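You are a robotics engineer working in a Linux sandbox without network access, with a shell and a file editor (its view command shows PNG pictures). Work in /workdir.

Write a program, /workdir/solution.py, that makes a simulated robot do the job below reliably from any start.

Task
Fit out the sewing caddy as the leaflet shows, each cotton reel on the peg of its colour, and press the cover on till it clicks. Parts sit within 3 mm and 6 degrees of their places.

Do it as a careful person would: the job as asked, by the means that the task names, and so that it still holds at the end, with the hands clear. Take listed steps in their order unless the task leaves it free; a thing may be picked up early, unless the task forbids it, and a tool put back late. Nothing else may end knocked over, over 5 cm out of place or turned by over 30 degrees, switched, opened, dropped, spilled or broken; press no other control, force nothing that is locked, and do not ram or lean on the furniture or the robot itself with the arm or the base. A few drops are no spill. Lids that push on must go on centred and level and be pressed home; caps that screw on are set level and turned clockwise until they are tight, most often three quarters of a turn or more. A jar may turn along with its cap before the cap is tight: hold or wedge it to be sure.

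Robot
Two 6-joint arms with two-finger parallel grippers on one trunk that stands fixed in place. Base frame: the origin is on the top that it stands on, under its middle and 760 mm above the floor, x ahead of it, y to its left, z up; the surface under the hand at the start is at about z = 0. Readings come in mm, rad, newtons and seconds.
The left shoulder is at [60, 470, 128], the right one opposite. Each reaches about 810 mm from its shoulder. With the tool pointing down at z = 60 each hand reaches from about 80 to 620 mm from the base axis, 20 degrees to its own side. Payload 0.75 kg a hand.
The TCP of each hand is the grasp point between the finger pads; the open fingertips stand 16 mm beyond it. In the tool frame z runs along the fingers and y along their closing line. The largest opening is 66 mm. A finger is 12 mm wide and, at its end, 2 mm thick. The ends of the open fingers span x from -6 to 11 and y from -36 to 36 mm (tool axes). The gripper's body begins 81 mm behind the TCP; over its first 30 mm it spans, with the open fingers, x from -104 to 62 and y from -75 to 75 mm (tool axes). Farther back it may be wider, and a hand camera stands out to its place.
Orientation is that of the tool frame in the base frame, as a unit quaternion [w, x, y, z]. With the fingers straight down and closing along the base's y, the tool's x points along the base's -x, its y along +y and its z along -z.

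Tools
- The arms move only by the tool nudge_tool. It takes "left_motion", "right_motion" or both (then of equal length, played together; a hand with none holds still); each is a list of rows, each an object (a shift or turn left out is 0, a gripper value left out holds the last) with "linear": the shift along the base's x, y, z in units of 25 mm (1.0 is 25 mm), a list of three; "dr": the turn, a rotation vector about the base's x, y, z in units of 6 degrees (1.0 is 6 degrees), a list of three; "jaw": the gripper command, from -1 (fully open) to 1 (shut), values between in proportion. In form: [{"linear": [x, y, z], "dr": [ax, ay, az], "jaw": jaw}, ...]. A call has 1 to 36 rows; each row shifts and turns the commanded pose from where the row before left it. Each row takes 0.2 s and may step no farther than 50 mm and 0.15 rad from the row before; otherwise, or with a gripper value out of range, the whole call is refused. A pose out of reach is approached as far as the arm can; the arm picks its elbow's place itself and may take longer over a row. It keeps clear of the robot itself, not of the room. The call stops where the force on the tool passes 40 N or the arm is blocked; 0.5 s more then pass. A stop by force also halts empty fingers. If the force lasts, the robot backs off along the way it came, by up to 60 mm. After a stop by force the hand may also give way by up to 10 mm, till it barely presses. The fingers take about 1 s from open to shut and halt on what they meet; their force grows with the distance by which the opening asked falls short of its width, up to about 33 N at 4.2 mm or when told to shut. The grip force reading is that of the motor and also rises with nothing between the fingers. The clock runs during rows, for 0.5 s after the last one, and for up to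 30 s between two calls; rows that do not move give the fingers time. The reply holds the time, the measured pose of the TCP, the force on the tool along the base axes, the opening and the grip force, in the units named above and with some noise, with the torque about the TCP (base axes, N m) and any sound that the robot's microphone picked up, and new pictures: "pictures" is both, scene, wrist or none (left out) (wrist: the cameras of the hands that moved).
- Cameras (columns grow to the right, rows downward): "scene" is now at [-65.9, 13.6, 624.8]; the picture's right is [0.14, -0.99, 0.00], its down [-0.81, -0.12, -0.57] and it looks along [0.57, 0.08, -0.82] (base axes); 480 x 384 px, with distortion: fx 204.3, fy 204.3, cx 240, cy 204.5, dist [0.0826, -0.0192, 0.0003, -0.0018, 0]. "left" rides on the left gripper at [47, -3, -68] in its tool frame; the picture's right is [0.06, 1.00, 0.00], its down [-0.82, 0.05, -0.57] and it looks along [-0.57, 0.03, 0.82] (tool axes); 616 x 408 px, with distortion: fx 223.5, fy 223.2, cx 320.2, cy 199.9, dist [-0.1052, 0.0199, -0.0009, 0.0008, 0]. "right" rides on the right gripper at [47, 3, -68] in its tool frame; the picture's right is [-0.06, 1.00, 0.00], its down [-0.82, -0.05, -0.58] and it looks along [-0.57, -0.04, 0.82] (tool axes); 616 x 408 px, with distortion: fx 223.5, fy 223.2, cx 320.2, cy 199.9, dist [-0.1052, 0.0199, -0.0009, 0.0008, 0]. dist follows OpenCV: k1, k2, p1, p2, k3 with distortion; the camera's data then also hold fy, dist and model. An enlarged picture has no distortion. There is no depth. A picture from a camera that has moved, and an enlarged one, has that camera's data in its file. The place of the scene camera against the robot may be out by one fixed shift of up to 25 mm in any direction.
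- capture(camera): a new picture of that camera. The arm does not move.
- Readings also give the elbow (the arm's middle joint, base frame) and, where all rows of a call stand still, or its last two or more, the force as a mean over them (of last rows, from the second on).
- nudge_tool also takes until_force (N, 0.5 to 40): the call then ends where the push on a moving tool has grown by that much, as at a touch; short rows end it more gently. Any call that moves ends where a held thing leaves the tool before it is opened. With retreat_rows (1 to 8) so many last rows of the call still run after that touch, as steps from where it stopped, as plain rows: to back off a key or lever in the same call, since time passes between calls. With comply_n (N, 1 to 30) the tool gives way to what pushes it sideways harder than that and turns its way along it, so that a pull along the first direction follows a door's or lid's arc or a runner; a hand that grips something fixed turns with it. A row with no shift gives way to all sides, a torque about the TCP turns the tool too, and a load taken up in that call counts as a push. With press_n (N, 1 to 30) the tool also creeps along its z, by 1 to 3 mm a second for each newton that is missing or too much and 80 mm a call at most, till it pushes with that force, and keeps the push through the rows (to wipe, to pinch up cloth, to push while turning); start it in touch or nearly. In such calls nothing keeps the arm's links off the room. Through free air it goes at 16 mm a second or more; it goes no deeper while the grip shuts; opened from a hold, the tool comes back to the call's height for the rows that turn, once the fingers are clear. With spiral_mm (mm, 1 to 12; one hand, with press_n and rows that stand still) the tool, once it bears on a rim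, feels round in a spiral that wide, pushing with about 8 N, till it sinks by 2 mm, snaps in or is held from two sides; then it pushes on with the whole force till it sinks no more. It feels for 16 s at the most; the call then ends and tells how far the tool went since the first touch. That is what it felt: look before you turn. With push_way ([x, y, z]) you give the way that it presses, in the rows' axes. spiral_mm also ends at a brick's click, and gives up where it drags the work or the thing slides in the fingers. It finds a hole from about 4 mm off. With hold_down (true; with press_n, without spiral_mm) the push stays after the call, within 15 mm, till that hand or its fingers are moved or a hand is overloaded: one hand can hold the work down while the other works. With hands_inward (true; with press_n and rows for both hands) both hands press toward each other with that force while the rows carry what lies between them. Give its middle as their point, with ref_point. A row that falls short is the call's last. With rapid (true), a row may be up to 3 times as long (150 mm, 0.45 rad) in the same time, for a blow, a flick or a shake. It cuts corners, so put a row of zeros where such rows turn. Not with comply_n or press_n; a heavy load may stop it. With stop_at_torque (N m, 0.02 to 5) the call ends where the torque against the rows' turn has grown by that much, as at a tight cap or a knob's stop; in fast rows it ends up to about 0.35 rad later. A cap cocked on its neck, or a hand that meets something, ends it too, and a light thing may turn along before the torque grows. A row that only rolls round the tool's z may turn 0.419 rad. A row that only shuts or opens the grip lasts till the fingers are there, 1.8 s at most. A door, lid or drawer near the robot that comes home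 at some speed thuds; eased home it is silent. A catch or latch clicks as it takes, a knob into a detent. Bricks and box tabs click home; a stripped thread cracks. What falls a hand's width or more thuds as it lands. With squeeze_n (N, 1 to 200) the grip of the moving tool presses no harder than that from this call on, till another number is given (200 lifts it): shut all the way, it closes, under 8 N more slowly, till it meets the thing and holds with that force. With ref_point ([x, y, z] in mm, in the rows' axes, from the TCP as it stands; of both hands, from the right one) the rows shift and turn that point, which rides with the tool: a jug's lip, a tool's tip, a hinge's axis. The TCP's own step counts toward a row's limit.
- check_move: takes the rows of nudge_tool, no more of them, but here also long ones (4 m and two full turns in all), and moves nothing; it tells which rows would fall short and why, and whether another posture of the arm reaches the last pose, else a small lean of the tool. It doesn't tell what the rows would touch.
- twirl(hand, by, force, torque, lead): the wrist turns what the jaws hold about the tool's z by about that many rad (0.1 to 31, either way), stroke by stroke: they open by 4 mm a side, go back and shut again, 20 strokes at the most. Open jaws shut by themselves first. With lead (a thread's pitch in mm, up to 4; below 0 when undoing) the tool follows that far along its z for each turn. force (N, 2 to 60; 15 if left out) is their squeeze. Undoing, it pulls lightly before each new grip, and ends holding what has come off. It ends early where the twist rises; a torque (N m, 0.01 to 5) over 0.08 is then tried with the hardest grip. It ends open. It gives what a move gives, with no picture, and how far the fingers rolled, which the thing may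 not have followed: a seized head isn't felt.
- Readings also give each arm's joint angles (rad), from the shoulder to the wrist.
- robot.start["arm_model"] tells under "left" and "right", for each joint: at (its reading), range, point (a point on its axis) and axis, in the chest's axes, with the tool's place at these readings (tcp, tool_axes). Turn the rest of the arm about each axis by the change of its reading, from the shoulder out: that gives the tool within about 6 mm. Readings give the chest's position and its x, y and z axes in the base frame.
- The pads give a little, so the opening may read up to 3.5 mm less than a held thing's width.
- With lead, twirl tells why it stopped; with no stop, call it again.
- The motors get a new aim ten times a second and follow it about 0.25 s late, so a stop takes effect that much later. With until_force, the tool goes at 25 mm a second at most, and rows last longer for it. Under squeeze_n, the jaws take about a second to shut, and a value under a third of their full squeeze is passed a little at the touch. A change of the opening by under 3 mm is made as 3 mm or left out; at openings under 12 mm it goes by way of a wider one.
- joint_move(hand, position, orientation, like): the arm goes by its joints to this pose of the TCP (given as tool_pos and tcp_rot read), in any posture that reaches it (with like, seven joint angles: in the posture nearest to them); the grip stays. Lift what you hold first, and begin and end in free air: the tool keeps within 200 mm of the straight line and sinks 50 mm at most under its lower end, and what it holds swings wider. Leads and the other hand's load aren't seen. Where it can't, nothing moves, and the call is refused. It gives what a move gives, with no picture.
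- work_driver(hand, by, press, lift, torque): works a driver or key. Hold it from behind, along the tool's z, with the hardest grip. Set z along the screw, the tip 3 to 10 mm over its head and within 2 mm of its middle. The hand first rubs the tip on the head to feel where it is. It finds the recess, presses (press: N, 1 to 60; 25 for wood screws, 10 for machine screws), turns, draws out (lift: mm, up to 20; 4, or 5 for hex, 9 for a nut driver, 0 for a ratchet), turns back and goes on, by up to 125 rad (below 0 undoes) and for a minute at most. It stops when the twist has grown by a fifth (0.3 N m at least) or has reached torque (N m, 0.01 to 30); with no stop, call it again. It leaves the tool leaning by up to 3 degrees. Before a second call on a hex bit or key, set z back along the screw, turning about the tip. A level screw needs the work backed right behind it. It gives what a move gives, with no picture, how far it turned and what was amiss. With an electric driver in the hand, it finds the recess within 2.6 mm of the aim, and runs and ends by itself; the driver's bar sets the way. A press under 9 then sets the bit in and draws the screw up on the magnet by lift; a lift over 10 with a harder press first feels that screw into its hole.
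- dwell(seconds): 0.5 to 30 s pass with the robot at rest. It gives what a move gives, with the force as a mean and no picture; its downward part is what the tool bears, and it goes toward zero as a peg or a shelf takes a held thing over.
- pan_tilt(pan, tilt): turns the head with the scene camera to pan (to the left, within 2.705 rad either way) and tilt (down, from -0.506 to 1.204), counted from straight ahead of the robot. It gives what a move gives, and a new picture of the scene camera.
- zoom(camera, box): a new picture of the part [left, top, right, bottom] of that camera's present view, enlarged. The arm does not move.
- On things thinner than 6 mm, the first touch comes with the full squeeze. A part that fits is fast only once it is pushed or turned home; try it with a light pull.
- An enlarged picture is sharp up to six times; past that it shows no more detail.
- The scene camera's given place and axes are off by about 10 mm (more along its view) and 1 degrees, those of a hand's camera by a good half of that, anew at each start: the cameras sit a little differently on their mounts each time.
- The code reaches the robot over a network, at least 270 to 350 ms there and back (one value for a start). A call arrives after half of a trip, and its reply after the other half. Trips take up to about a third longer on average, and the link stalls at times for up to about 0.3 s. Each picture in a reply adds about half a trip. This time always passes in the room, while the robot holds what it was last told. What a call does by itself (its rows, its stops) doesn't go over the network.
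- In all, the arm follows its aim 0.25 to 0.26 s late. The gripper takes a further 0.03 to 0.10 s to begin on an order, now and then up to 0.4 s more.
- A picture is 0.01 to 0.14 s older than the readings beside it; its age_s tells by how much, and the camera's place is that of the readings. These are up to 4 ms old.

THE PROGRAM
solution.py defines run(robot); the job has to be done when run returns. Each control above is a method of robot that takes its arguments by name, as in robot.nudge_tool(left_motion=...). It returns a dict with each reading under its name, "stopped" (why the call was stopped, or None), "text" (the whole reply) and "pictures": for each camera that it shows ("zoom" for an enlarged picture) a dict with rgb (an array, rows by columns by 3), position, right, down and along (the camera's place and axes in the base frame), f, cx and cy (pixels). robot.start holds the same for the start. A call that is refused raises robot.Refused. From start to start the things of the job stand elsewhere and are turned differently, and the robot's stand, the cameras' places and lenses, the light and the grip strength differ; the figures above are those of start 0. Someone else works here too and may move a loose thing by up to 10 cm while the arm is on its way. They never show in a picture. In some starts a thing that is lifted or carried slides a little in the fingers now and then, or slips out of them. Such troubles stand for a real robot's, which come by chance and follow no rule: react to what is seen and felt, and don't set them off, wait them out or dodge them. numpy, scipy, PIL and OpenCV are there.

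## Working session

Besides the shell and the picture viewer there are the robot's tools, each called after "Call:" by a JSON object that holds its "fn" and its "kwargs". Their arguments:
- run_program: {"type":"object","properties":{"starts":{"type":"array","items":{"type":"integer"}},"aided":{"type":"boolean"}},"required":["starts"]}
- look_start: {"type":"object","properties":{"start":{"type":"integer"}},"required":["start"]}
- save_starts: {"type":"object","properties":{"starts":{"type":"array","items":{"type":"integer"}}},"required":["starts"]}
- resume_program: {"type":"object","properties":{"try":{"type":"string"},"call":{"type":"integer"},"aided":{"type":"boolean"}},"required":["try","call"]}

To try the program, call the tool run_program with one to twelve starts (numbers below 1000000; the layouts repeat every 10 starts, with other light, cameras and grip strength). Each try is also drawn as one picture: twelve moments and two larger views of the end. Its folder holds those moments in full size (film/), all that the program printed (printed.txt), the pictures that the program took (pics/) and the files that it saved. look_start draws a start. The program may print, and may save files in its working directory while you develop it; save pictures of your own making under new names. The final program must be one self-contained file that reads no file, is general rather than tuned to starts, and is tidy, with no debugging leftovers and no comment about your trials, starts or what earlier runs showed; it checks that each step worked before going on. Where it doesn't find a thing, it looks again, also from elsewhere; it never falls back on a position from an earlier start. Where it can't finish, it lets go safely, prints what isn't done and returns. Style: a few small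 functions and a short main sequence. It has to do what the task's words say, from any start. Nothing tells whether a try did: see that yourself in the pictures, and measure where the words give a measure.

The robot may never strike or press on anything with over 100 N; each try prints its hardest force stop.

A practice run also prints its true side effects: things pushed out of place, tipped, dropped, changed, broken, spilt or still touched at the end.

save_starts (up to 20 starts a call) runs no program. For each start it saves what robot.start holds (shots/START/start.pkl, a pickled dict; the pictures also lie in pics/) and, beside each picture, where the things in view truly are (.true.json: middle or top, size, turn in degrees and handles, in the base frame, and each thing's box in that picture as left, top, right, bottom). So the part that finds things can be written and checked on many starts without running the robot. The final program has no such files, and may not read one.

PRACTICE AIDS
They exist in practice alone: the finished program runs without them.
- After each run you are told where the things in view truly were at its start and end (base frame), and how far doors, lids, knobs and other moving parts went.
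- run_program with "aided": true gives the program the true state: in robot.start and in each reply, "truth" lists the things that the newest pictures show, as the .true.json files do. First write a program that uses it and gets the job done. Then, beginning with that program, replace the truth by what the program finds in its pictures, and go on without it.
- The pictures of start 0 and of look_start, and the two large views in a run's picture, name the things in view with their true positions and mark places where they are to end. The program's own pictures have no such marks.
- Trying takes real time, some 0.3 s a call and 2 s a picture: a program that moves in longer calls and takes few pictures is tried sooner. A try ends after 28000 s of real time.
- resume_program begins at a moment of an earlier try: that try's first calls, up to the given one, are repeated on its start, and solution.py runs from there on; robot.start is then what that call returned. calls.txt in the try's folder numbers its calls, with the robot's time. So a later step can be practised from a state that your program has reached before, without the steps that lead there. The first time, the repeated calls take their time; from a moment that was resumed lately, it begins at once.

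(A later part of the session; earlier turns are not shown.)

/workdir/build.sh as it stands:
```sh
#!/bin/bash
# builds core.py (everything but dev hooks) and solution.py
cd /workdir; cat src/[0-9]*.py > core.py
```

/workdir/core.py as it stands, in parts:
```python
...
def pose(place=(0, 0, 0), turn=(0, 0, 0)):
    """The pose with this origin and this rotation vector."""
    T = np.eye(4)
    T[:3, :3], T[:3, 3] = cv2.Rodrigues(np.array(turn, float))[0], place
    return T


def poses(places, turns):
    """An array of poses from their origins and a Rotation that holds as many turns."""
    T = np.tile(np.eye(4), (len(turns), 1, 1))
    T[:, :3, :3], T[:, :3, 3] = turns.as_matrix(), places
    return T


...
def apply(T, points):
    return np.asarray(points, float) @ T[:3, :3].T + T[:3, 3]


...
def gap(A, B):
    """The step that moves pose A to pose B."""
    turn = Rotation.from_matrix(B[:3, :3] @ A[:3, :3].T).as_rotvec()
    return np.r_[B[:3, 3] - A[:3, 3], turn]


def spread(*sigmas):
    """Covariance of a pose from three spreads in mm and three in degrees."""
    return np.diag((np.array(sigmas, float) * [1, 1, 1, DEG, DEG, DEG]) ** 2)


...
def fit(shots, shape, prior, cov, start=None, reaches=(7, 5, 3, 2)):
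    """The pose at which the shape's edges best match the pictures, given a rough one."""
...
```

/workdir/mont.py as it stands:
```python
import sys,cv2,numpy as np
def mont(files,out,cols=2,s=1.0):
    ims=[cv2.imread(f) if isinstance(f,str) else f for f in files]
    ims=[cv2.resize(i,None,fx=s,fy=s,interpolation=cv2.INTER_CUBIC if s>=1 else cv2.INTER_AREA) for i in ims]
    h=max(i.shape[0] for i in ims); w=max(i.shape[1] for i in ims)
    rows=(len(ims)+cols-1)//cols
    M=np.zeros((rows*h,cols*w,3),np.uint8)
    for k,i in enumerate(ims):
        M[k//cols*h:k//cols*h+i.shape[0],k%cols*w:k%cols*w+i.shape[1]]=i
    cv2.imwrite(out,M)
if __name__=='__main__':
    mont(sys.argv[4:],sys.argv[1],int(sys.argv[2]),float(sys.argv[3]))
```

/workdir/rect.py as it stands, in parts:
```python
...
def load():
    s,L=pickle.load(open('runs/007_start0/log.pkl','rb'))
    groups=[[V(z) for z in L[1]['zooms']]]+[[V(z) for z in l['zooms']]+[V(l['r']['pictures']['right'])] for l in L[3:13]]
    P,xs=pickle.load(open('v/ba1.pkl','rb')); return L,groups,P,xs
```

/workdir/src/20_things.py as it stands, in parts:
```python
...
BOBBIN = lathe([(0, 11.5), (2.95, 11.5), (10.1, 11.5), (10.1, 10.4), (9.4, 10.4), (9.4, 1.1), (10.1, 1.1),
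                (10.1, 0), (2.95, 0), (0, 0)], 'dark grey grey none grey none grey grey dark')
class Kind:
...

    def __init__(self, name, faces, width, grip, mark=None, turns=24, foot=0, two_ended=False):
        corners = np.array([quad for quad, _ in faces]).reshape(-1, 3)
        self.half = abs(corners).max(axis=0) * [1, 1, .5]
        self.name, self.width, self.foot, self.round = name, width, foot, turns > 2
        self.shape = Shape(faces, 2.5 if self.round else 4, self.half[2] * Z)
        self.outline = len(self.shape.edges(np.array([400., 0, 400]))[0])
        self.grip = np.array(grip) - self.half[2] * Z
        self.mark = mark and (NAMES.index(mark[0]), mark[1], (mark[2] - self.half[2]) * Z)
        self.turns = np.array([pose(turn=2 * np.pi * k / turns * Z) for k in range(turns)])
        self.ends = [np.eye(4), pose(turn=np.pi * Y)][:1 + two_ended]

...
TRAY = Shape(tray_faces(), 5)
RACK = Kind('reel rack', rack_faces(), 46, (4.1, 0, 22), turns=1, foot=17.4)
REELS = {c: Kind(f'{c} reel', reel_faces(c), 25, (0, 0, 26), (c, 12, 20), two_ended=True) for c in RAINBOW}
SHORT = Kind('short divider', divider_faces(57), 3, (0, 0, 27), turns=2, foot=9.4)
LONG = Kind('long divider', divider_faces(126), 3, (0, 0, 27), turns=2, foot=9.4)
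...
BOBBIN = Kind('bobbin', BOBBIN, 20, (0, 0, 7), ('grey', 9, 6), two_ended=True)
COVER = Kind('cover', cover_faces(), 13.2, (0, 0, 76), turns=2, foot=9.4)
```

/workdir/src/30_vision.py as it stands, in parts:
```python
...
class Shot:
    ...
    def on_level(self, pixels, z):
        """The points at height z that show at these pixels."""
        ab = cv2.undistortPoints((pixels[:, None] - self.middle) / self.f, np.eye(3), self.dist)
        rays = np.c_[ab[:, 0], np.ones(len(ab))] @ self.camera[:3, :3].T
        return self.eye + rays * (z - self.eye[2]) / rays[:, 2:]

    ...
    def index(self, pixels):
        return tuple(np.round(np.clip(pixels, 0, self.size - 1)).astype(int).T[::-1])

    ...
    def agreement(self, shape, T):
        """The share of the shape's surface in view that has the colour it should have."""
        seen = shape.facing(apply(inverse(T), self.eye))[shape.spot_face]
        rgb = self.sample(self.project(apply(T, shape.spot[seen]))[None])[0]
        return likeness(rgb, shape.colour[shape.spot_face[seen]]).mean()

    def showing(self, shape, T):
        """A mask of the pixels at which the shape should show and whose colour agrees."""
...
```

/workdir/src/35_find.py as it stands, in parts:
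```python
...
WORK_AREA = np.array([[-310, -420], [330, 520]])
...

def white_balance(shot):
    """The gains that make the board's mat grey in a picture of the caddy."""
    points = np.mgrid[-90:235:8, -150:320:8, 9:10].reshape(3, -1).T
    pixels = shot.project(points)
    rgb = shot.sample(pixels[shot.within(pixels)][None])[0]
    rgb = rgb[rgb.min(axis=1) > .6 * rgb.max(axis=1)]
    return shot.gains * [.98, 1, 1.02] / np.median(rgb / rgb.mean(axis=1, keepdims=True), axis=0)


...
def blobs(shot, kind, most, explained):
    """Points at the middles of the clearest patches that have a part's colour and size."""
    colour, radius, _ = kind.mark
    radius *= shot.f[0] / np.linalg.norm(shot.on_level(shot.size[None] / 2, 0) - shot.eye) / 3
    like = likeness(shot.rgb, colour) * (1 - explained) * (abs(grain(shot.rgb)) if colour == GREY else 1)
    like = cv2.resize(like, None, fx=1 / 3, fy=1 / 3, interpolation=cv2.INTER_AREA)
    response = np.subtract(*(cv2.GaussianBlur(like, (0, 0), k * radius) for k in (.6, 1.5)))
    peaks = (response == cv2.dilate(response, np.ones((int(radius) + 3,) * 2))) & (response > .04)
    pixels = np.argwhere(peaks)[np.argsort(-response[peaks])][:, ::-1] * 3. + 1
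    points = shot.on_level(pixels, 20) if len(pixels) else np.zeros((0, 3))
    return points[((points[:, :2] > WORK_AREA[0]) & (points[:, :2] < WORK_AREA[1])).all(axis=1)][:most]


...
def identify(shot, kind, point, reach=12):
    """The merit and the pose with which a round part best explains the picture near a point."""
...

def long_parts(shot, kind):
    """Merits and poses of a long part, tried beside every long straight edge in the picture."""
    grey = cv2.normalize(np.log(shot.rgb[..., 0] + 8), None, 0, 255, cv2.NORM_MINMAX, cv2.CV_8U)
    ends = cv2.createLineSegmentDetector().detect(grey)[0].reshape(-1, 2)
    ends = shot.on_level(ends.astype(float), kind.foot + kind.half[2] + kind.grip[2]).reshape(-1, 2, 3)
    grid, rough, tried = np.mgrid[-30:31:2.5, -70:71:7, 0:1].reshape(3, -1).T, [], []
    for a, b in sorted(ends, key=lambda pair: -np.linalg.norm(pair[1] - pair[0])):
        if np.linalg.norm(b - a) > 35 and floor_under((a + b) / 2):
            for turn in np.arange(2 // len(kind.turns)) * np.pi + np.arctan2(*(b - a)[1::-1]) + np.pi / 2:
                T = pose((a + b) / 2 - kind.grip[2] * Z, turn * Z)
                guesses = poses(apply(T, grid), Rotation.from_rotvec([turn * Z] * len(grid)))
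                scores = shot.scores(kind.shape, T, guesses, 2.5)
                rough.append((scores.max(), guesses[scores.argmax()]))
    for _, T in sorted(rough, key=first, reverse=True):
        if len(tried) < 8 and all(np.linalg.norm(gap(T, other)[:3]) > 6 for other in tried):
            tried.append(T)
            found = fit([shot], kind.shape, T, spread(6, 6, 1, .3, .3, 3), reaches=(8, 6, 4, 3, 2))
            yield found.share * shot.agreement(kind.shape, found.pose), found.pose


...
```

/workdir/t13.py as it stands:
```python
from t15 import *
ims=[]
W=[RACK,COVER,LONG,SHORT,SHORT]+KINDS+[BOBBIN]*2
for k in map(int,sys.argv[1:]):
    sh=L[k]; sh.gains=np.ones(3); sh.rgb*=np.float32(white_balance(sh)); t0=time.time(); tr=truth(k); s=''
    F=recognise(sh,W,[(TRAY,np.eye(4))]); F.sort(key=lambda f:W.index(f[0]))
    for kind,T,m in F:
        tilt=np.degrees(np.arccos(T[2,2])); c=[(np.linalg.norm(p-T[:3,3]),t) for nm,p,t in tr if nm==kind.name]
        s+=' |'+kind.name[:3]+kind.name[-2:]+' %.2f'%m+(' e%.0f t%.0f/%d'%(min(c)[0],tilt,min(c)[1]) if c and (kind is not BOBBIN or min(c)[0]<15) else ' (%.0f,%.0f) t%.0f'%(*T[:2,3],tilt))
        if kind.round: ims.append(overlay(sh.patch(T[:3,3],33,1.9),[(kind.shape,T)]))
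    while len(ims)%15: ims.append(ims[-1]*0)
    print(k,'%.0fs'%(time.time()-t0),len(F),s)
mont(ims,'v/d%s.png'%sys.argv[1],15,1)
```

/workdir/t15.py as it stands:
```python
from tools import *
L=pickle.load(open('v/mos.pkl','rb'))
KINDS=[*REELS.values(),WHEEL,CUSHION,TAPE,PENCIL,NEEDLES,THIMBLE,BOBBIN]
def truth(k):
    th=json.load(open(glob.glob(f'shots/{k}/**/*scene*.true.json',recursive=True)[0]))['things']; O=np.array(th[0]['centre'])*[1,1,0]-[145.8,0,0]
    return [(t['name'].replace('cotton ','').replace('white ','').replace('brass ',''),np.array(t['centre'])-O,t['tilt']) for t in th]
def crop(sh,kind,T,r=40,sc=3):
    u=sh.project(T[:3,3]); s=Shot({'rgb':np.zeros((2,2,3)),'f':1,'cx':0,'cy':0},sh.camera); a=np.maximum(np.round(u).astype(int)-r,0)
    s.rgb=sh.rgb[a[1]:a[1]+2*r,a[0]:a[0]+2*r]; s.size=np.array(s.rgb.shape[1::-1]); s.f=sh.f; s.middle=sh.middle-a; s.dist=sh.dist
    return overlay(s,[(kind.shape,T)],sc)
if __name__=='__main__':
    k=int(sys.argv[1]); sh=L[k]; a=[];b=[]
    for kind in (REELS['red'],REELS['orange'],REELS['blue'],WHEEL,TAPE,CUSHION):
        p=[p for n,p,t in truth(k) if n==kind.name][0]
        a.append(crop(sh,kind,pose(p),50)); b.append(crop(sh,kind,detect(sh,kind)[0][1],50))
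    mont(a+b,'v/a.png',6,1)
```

View /workdir/v/a.png

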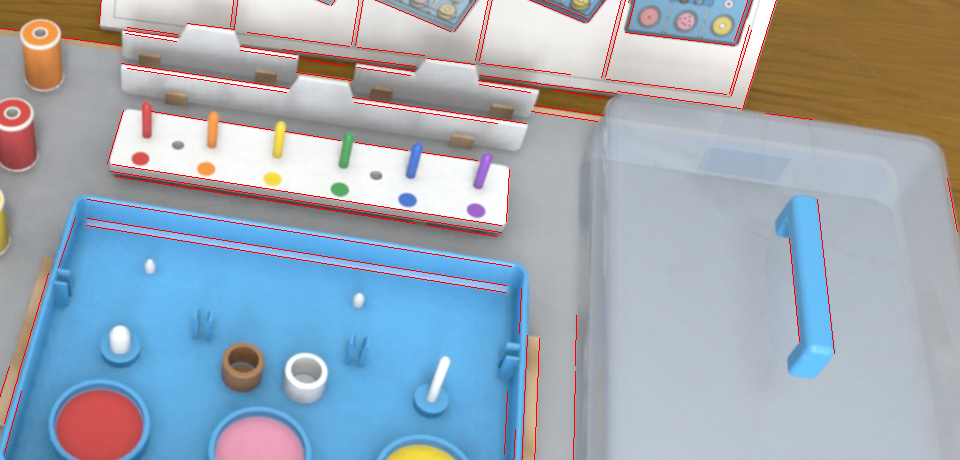

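```bash
cd /workdir && python - <<'EOF'
s=open('src/20_things.py').read()
s=s.replace("(4.1, 0, 22), turns=1","(4.1, 0, 22), ('light', 23, 7.9), turns=1").replace("(0, 0, 27), turns=2","(0, 0, 27), ('grey', 1.5, 22), turns=2").replace("(0, 0, 76), turns=2","(0, 0, 76), ('tray', 6.6, 83.2), turns=2")
s=s.replace("mark=None, ","mark, ").replace("self.mark = mark and (","self.mark = (")
open('src/20_things.py','w').write(s)
s=open('src/35_find.py').read()
a=s.index("def long_parts")
s=s[:a]+'''def long_parts(shot, kind, explained):
    """Merits and poses of a long part, tried beside every long straight edge in the picture."""
    _, beside, ridge = kind.mark
    grey = cv2.normalize(np.log(shot.rgb[..., 0] + 8), None, 0, 255, cv2.NORM_MINMAX, cv2.CV_8U)
    ends = cv2.createLineSegmentDetector().detect(grey)[0].reshape(-1, 2, 2).astype(float)
    ends = ends[explained[shot.index(ends.mean(axis=1))] == 0]
    ends = shot.on_level(ends.reshape(-1, 2), kind.foot + kind.half[2] + ridge[2]).reshape(-1, 2, 3)
    grid = np.array([(side * beside + x, y, 0) for side in (1, -1) for x in (-2, 0, 2) for y in range(-84, 85, 4)])
    rough, tried = [], []
    for a, b in ends:
        if np.linalg.norm(b - a) > 25 and in_work_area((a + b) / 2):
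            for turn in np.arange(2 // len(kind.turns)) * np.pi + np.arctan2(*(b - a)[1::-1]) + np.pi / 2:
                T = pose((a + b) / 2 - ridge, turn * Z)
                guesses = poses(apply(T, grid), Rotation.from_rotvec([turn * Z] * len(grid)))
                scores = shot.scores(kind.shape, T, guesses, 2)
                rough.append((scores.max(), guesses[scores.argmax()]))
    for _, T in sorted(rough, key=first, reverse=True):
        if len(tried) < 10 and all(np.linalg.norm(gap(T, other)[:3]) > 4 for other in tried):
            tried.append(T)
            found = fit([shot], kind.shape, T, spread(4, 4, 1, .3, .3, 2), reaches=(6, 4, 3, 2))
            yield found.share * shot.agreement(kind.shape, found.pose), found.pose


def recognise(shot, wanted, known):
    """Finds the wanted parts, where the known things do not already explain the picture."""
    explained, wanted, found = np.zeros(shot.rgb.shape[:2], np.uint8), list(wanted), []
    for shape, T in known:
        explained |= shot.showing(shape, T)
    for group in ([RACK], [COVER], [LONG], [SHORT], [kind for kind in wanted if kind.round]):
        candidates = []
        for kind in filter(wanted.__contains__, dict.fromkeys(group)):
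            if kind.round:
                points = blobs(shot, kind, 30 if kind is BOBBIN else 6, explained)
                candidates += [(*identify(shot, kind, point), kind) for point in points]
            else:
                candidates += [(*pair, kind) for pair in long_parts(shot, kind, explained)]
        for merit, T, kind in sorted(candidates, key=first, reverse=True):
            if kind in wanted and merit > (.12 if kind.round else .35):
                own = shot.showing(kind.shape, T)
                if (own & explained).sum() < .5 * own.sum():
                    wanted.remove(kind)
                    found.append((kind, T, merit))
                    explained |= own
    return found


'''
s=s.replace("    return points[((points[:, :2] > WORK_AREA[0]) & (points[:, :2] < WORK_AREA[1])).all(axis=1)][:most]","    return points[in_work_area(points)][:most]")
s=s.replace('''def white_balance''','''def in_work_area(point):
    """Whether a point lies in reach before the leaflet and the robot."""
    x, y = point[..., 0], point[..., 1]
    return (x > np.where(y > 80, -300, -190)) & (x < np.where(y > 150, 325, 255)) & (y > -420) & (y < 520)


def white_balance''')
open('src/35_find.py','w').write(s)
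EOF
./build.sh; export OMP_NUM_THREADS=1 OPENBLAS_NUM_THREADS=1; python t13.py 0 1 2 3 4 & python t13.py 5 6 7 8 9; wait; python mont.py v/a.png 1 1 v/d0.png v/d5.png
```

```text
0 15s 20  |reeck 0.85 e1 t0/0 |cover 0.52 (69,-257) t0 |loner 0.91 e1 t0/0 |shoer 0.82 e2 t0/0 |shoer 0.59 e3 t0/0 |redel 0.62 e2 t2/0 |orael 0.51 e4 t0/0 |yelel 0.59 e3 t0/0 |greel 0.52 e2 t91/90 |bluel 0.72 e1 t2/0 |purel 0.72 e4 t0/0 |neeel 0.78 e3 t0/0 |pinon 0.35 e2 t0/0 |tapre 0.87 e1 t0/0 |chail 0.91 (254,324) t0 |neese 0.72 (189,264) t0 |thile 0.89 e0 t0/0 |bobin 0.85 e4 t1/0 |bobin 0.62 e3 t1/0 |bobin 0.60 (-2,177) t0
1 16s 20  |reeck 0.84 e1 t0/0 |cover 0.52 (69,-257) t0 |loner 0.88 e1 t0/0 |shoer 0.82 e2 t0/0 |shoer 0.82 e2 t0/0 |redel 0.64 e4 t0/0 |orael 0.53 e4 t0/0 |yelel 0.51 e1 t0/0 |greel 0.70 e3 t0/0 |bluel 0.63 e4 t0/0 |purel 0.72 e4 t0/0 |neeel 0.81 e1 t0/0 |pinon 0.41 e2 t0/0 |tapre 0.89 e1 t0/0 |chail 0.69 (204,240) t0 |neese 0.67 (225,367) t91 |thile 0.86 e0 t0/0 |bobin 0.74 e3 t1/0 |bobin 0.72 (-2,177) t0 |bobin 0.61 e0 t0/0
2 15s 20  |reeck 0.84 e1 t0/0 |cover 0.51 (68,-257) t0 |loner 0.88 e1 t0/0 |shoer 0.82 e2 t0/0 |shoer 0.72 e2 t0/0 |redel 0.64 e2 t1/0 |orael 0.50 e2 t2/0 |yelel 0.59 e2 t0/0 |greel 0.53 e1 t90/90 |bluel 0.68 e3 t0/0 |purel 0.75 e2 t1/0 |neeel 0.86 e1 t0/0 |pinon 0.36 e2 t0/0 |tapre 0.88 e1 t0/0 |chail 0.78 (206,336) t0 |neese 0.49 (241,340) t0 |thile 0.90 e0 t0/0 |bobin 0.86 e4 t1/0 |bobin 0.64 (-110,260) t48 |bobin 0.63 e1 t0/0
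3 14s 20  |reeck 0.81 e1 t0/0 |cover 0.56 (69,-257) t0 |loner 0.90 e2 t0/0 |shoer 0.79 e2 t0/0 |shoer 0.77 e2 t0/0 |redel 0.55 e3 t0/0 |orael 0.33 e2 t89/90 |yelel 0.43 e1 t0/0 |greel 0.60 e2 t0/0 |bluel 0.68 e1 t0/0 |purel 0.65 e2 t2/0 |neeel 0.82 e1 t0/0 |pinon 0.34 e2 t0/0 |tapre 0.84 e1 t0/0 |chail 0.81 (192,267) t0 |neese 0.70 (226,319) t1 |thile 0.84 e0 t0/0 |bobin 0.70 (-2,177) t0 |bobin 0.69 e3 t22/33 |bobin 0.61 e4 t3/0
4 15s 20  |reeck 0.85 e1 t0/0 |cover 0.58 (68,-257) t0 |loner 0.87 e2 t0/0 |shoer 0.75 e1 t0/0 |shoer 0.67 e1 t0/0 |redel 0.51 e2 t0/0 |orael 0.40 e4 t0/0 |yelel 0.41 e2 t0/0 |greel 0.42 e1 t90/90 |bluel 0.68 e1 t0/0 |purel 0.63 e3 t0/0 |neeel 0.80 e7 t3/0 |pinon 0.27 e1 t0/0 |tapre 0.81 e6 t2/0 |chail 0.67 (179,230) t0 |neese 0.53 (253,251) t0 |thile 0.76 e0 t0/0 |bobin 0.82 e4 t1/0 |bobin 0.52 (-1,177) t0 |bobin 0.46 e1 t0/0
5 16s 20  |reeck 0.84 e1 t0/0 |cover 0.56 (69,-257) t0 |loner 0.91 e1 t0/0 |shoer 0.77 e0 t0/0 |shoer 0.76 e1 t0/0 |redel 0.57 e3 t0/0 |orael 0.46 e2 t0/0 |yelel 0.14 e2 t0/0 |greel 0.70 e2 t0/0 |bluel 0.64 e3 t0/0 |purel 0.71 e2 t0/0 |neeel 0.77 e2 t0/0 |pinon 0.35 e1 t0/0 |tapre 0.88 e1 t0/0 |chail 0.71 (200,263) t0 |neese 0.67 (209,355) t92 |thile 0.57 e0 t0/0 |bobin 0.83 e3 t3/0 |bobin 0.82 e0 t0/0 |bobin 0.71 (-2,177) t0
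6 18s 20  |reeck 0.87 e1 t0/0 |cover 0.45 (69,-257) t0 |loner 0.87 e1 t0/0 |shoer 0.80 e2 t0/0 |shoer 0.75 e3 t0/0 |redel 0.68 e4 t0/0 |orael 0.55 e4 t0/0 |yelel 0.59 e2 t0/0 |greel 0.47 e1 t90/90 |bluel 0.76 e3 t0/0 |purel 0.76 e5 t0/0 |neeel 0.83 e3 t0/0 |pinon 0.41 e2 t0/0 |tapre 0.88 e1 t0/0 |chail 0.77 (250,251) t0 |neese 0.76 (238,293) t0 |thile 0.79 e0 t0/0 |bobin 0.73 e1 t0/0 |bobin 0.71 e4 t3/0 |bobin 0.65 (-119,249) t91
7 15s 20  |reeck 0.84 e1 t0/0 |cover 0.54 (69,-257) t0 |loner 0.91 e2 t0/0 |shoer 0.83 e2 t0/0 |shoer 0.82 e2 t0/0 |redel 0.60 e2 t2/0 |orael 0.48 e3 t0/0 |yelel 0.52 e2 t2/0 |greel 0.51 e2 t91/90 |bluel 0.65 e4 t0/1 |purel 0.72 e4 t0/0 |neeel 0.85 e1 t0/0 |pinon 0.37 e2 t0/0 |tapre 0.87 e1 t0/0 |chail 0.74 (229,218) t0 |neese 0.76 (211,342) t0 |thile 0.77 e0 t0/0 |bobin 0.71 (-2,177) t0 |bobin 0.66 e1 t0/0 |bobin 0.30 e14 t53/40
8 16s 20  |reeck 0.86 e1 t0/0 |cover 0.56 (69,-257) t0 |loner 0.89 e2 t0/0 |shoer 0.75 e2 t0/0 |shoer 0.61 e1 t0/0 |redel 0.68 e4 t0/0 |orael 0.45 e4 t0/0 |yelel 0.61 e3 t0/0 |greel 0.72 e4 t0/0 |bluel 0.76 e2 t0/0 |purel 0.74 e4 t0/0 |neeel 0.83 e7 t2/0 |pinon 0.30 e1 t0/0 |tapre 0.85 e1 t0/0 |chail 0.58 (203,239) t0 |neese 0.58 (160,361) t0 |thile 0.68 e0 t0/0 |bobin 0.77 e4 t2/0 |bobin 0.49 e0 t0/0 |bobin 0.47 (-1,177) t0
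9 16s 20  |reeck 0.85 e1 t0/0 |cover 0.55 (69,-257) t0 |loner 0.89 e1 t0/0 |shoer 0.76 e2 t0/0 |shoer 0.74 e2 t0/0 |redel 0.64 e4 t0/0 |orael 0.53 e4 t0/0 |yelel 0.61 e3 t0/0 |greel 0.69 e4 t0/0 |bluel 0.57 e5 t0/0 |purel 0.75 e4 t0/0 |neeel 0.71 e3 t24/24 |pinon 0.31 e2 t0/0 |tapre 0.68 e1 t15/15 |chail 0.54 (227,341) t0 |neese 0.76 (230,293) t0 |thile 0.88 e0 t0/0 |bobin 0.69 (-110,244) t38 |bobin 0.51 e1 t0/0 |bobin 0.43 e2 t32/32
```

```bash
cd /workdir
python - <<'EOF'
import pickle,numpy as np
s=pickle.load(open('shots/0/start.pkl','rb'))
print(s.keys()); print(np.array(s['arm_model']['left']['range']))
EOF
cat t11.py | head -50; ls runs
```

```text
dict_keys(['stopped', 'text', 'clock', 'left_tool_pos', 'left_tcp_rot', 'left_force', 'left_wrist_torque', 'left_gripper_width', 'left_grasp_force', 'left_joint angles', 'left_elbow', 'right_tool_pos', 'right_tcp_rot', 'right_force', 'right_wrist_torque', 'right_gripper_width', 'right_grasp_force', 'right_joint angles', 'right_elbow', 'chest position', 'chest axes', 'head pan, tilt', 'pictures', 'arm_model'])
[[-3.05433  3.05433]
 [-1.81514  1.22173]
 [ 0.       0.     ]
 [ 0.03491  3.10669]
 [-3.05433  3.05433]
 [-1.8326   2.19911]
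 [-3.05433  3.05433]]
from tools import *
import warnings; warnings.simplefilter('ignore')
np.set_printoptions(precision=1,suppress=True,linewidth=190,formatter={'float':lambda x:'%5.1f'%x})
class R: pass
st,_=pickle.load(open('runs/008_start0/log.pkl','rb')); r=R(); r.start=st; a=Arm(r,'left',np.eye(4))
for run in sys.argv[1:]:
  M=pickle.load(open(run+'/log.pkl','rb'))['moves']
  for h in ('left','right'):
    D=[m for m in M if m['side']==h and not m['stop']]; A=[];b=[];J_=[];I=[]
    for i,m in enumerate(D):
        path=m['path']; lead=list(itertools.accumulate(np.diff(path,axis=0),initial=np.zeros(6),func=lambda l,s:np.clip(l+s/.001,-1,1)))[-1]
        q=path[-1:]; lev=(a.sagging(q)-q)[0]/np.maximum(SAG,1e-9); T=a.chain(q)[0]
        J=np.array([gap(T,a.chain(q+d)[0]) for d in 1e-4*np.eye(6)]).T*1e4; B=np.eye(6); B[3:,3:]=T[:3,:3]; B[:3,:3]*=1e3; Mx=np.linalg.solve(J,B)
        for j in range(6):
            if abs(q[0,j]-path[0,j])>.005 and abs(lead[j])>.9:
                row=np.zeros(18); row[:6]=Mx[j]; row[6+j]=lev[j]/1e3; row[12+j]=lead[j]; A.append(row); b.append((q[0,j]-m['q'][j])*1e3); J_.append(j); I.append(i)
    A,b,J_,I=map(np.array,(A,b,J_,I)); w=np.ones(len(b))
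    for it in range(8):
        c=np.linalg.solve(A.T@(A*w[:,None])+1e-3*np.eye(18),A.T@(w*b)); res=b-A@c; w=1/(1+(res/3)**2)
    print(run,h,'cmd off',c[:6],'sag',c[6:12]+SAG*1e6,'fric',c[12:18]+FRICTION*1e3,'\n    res',np.array([res[J_==j].std() for j in range(6)]))
    if h=='left':
      for j in (1,2): print('   j',j,' '.join('%d:%.0f'%(i,x) for i,x in zip(I[J_==j],res[J_==j])))
002_start1
003_start0
004_start1
004_start2
004_start3
004_start4
004_start5
004_start6
004_start7
004_start8
004_start9
005_start0
006_start0
007_start0
008_start0
008_start15
009_start0
010_start0
011_start14
011_start3
012_start3
013_start20
013_start21
013_start22
013_start24
013_start25
013_start26
013_start27
013_start28
013_start29
```

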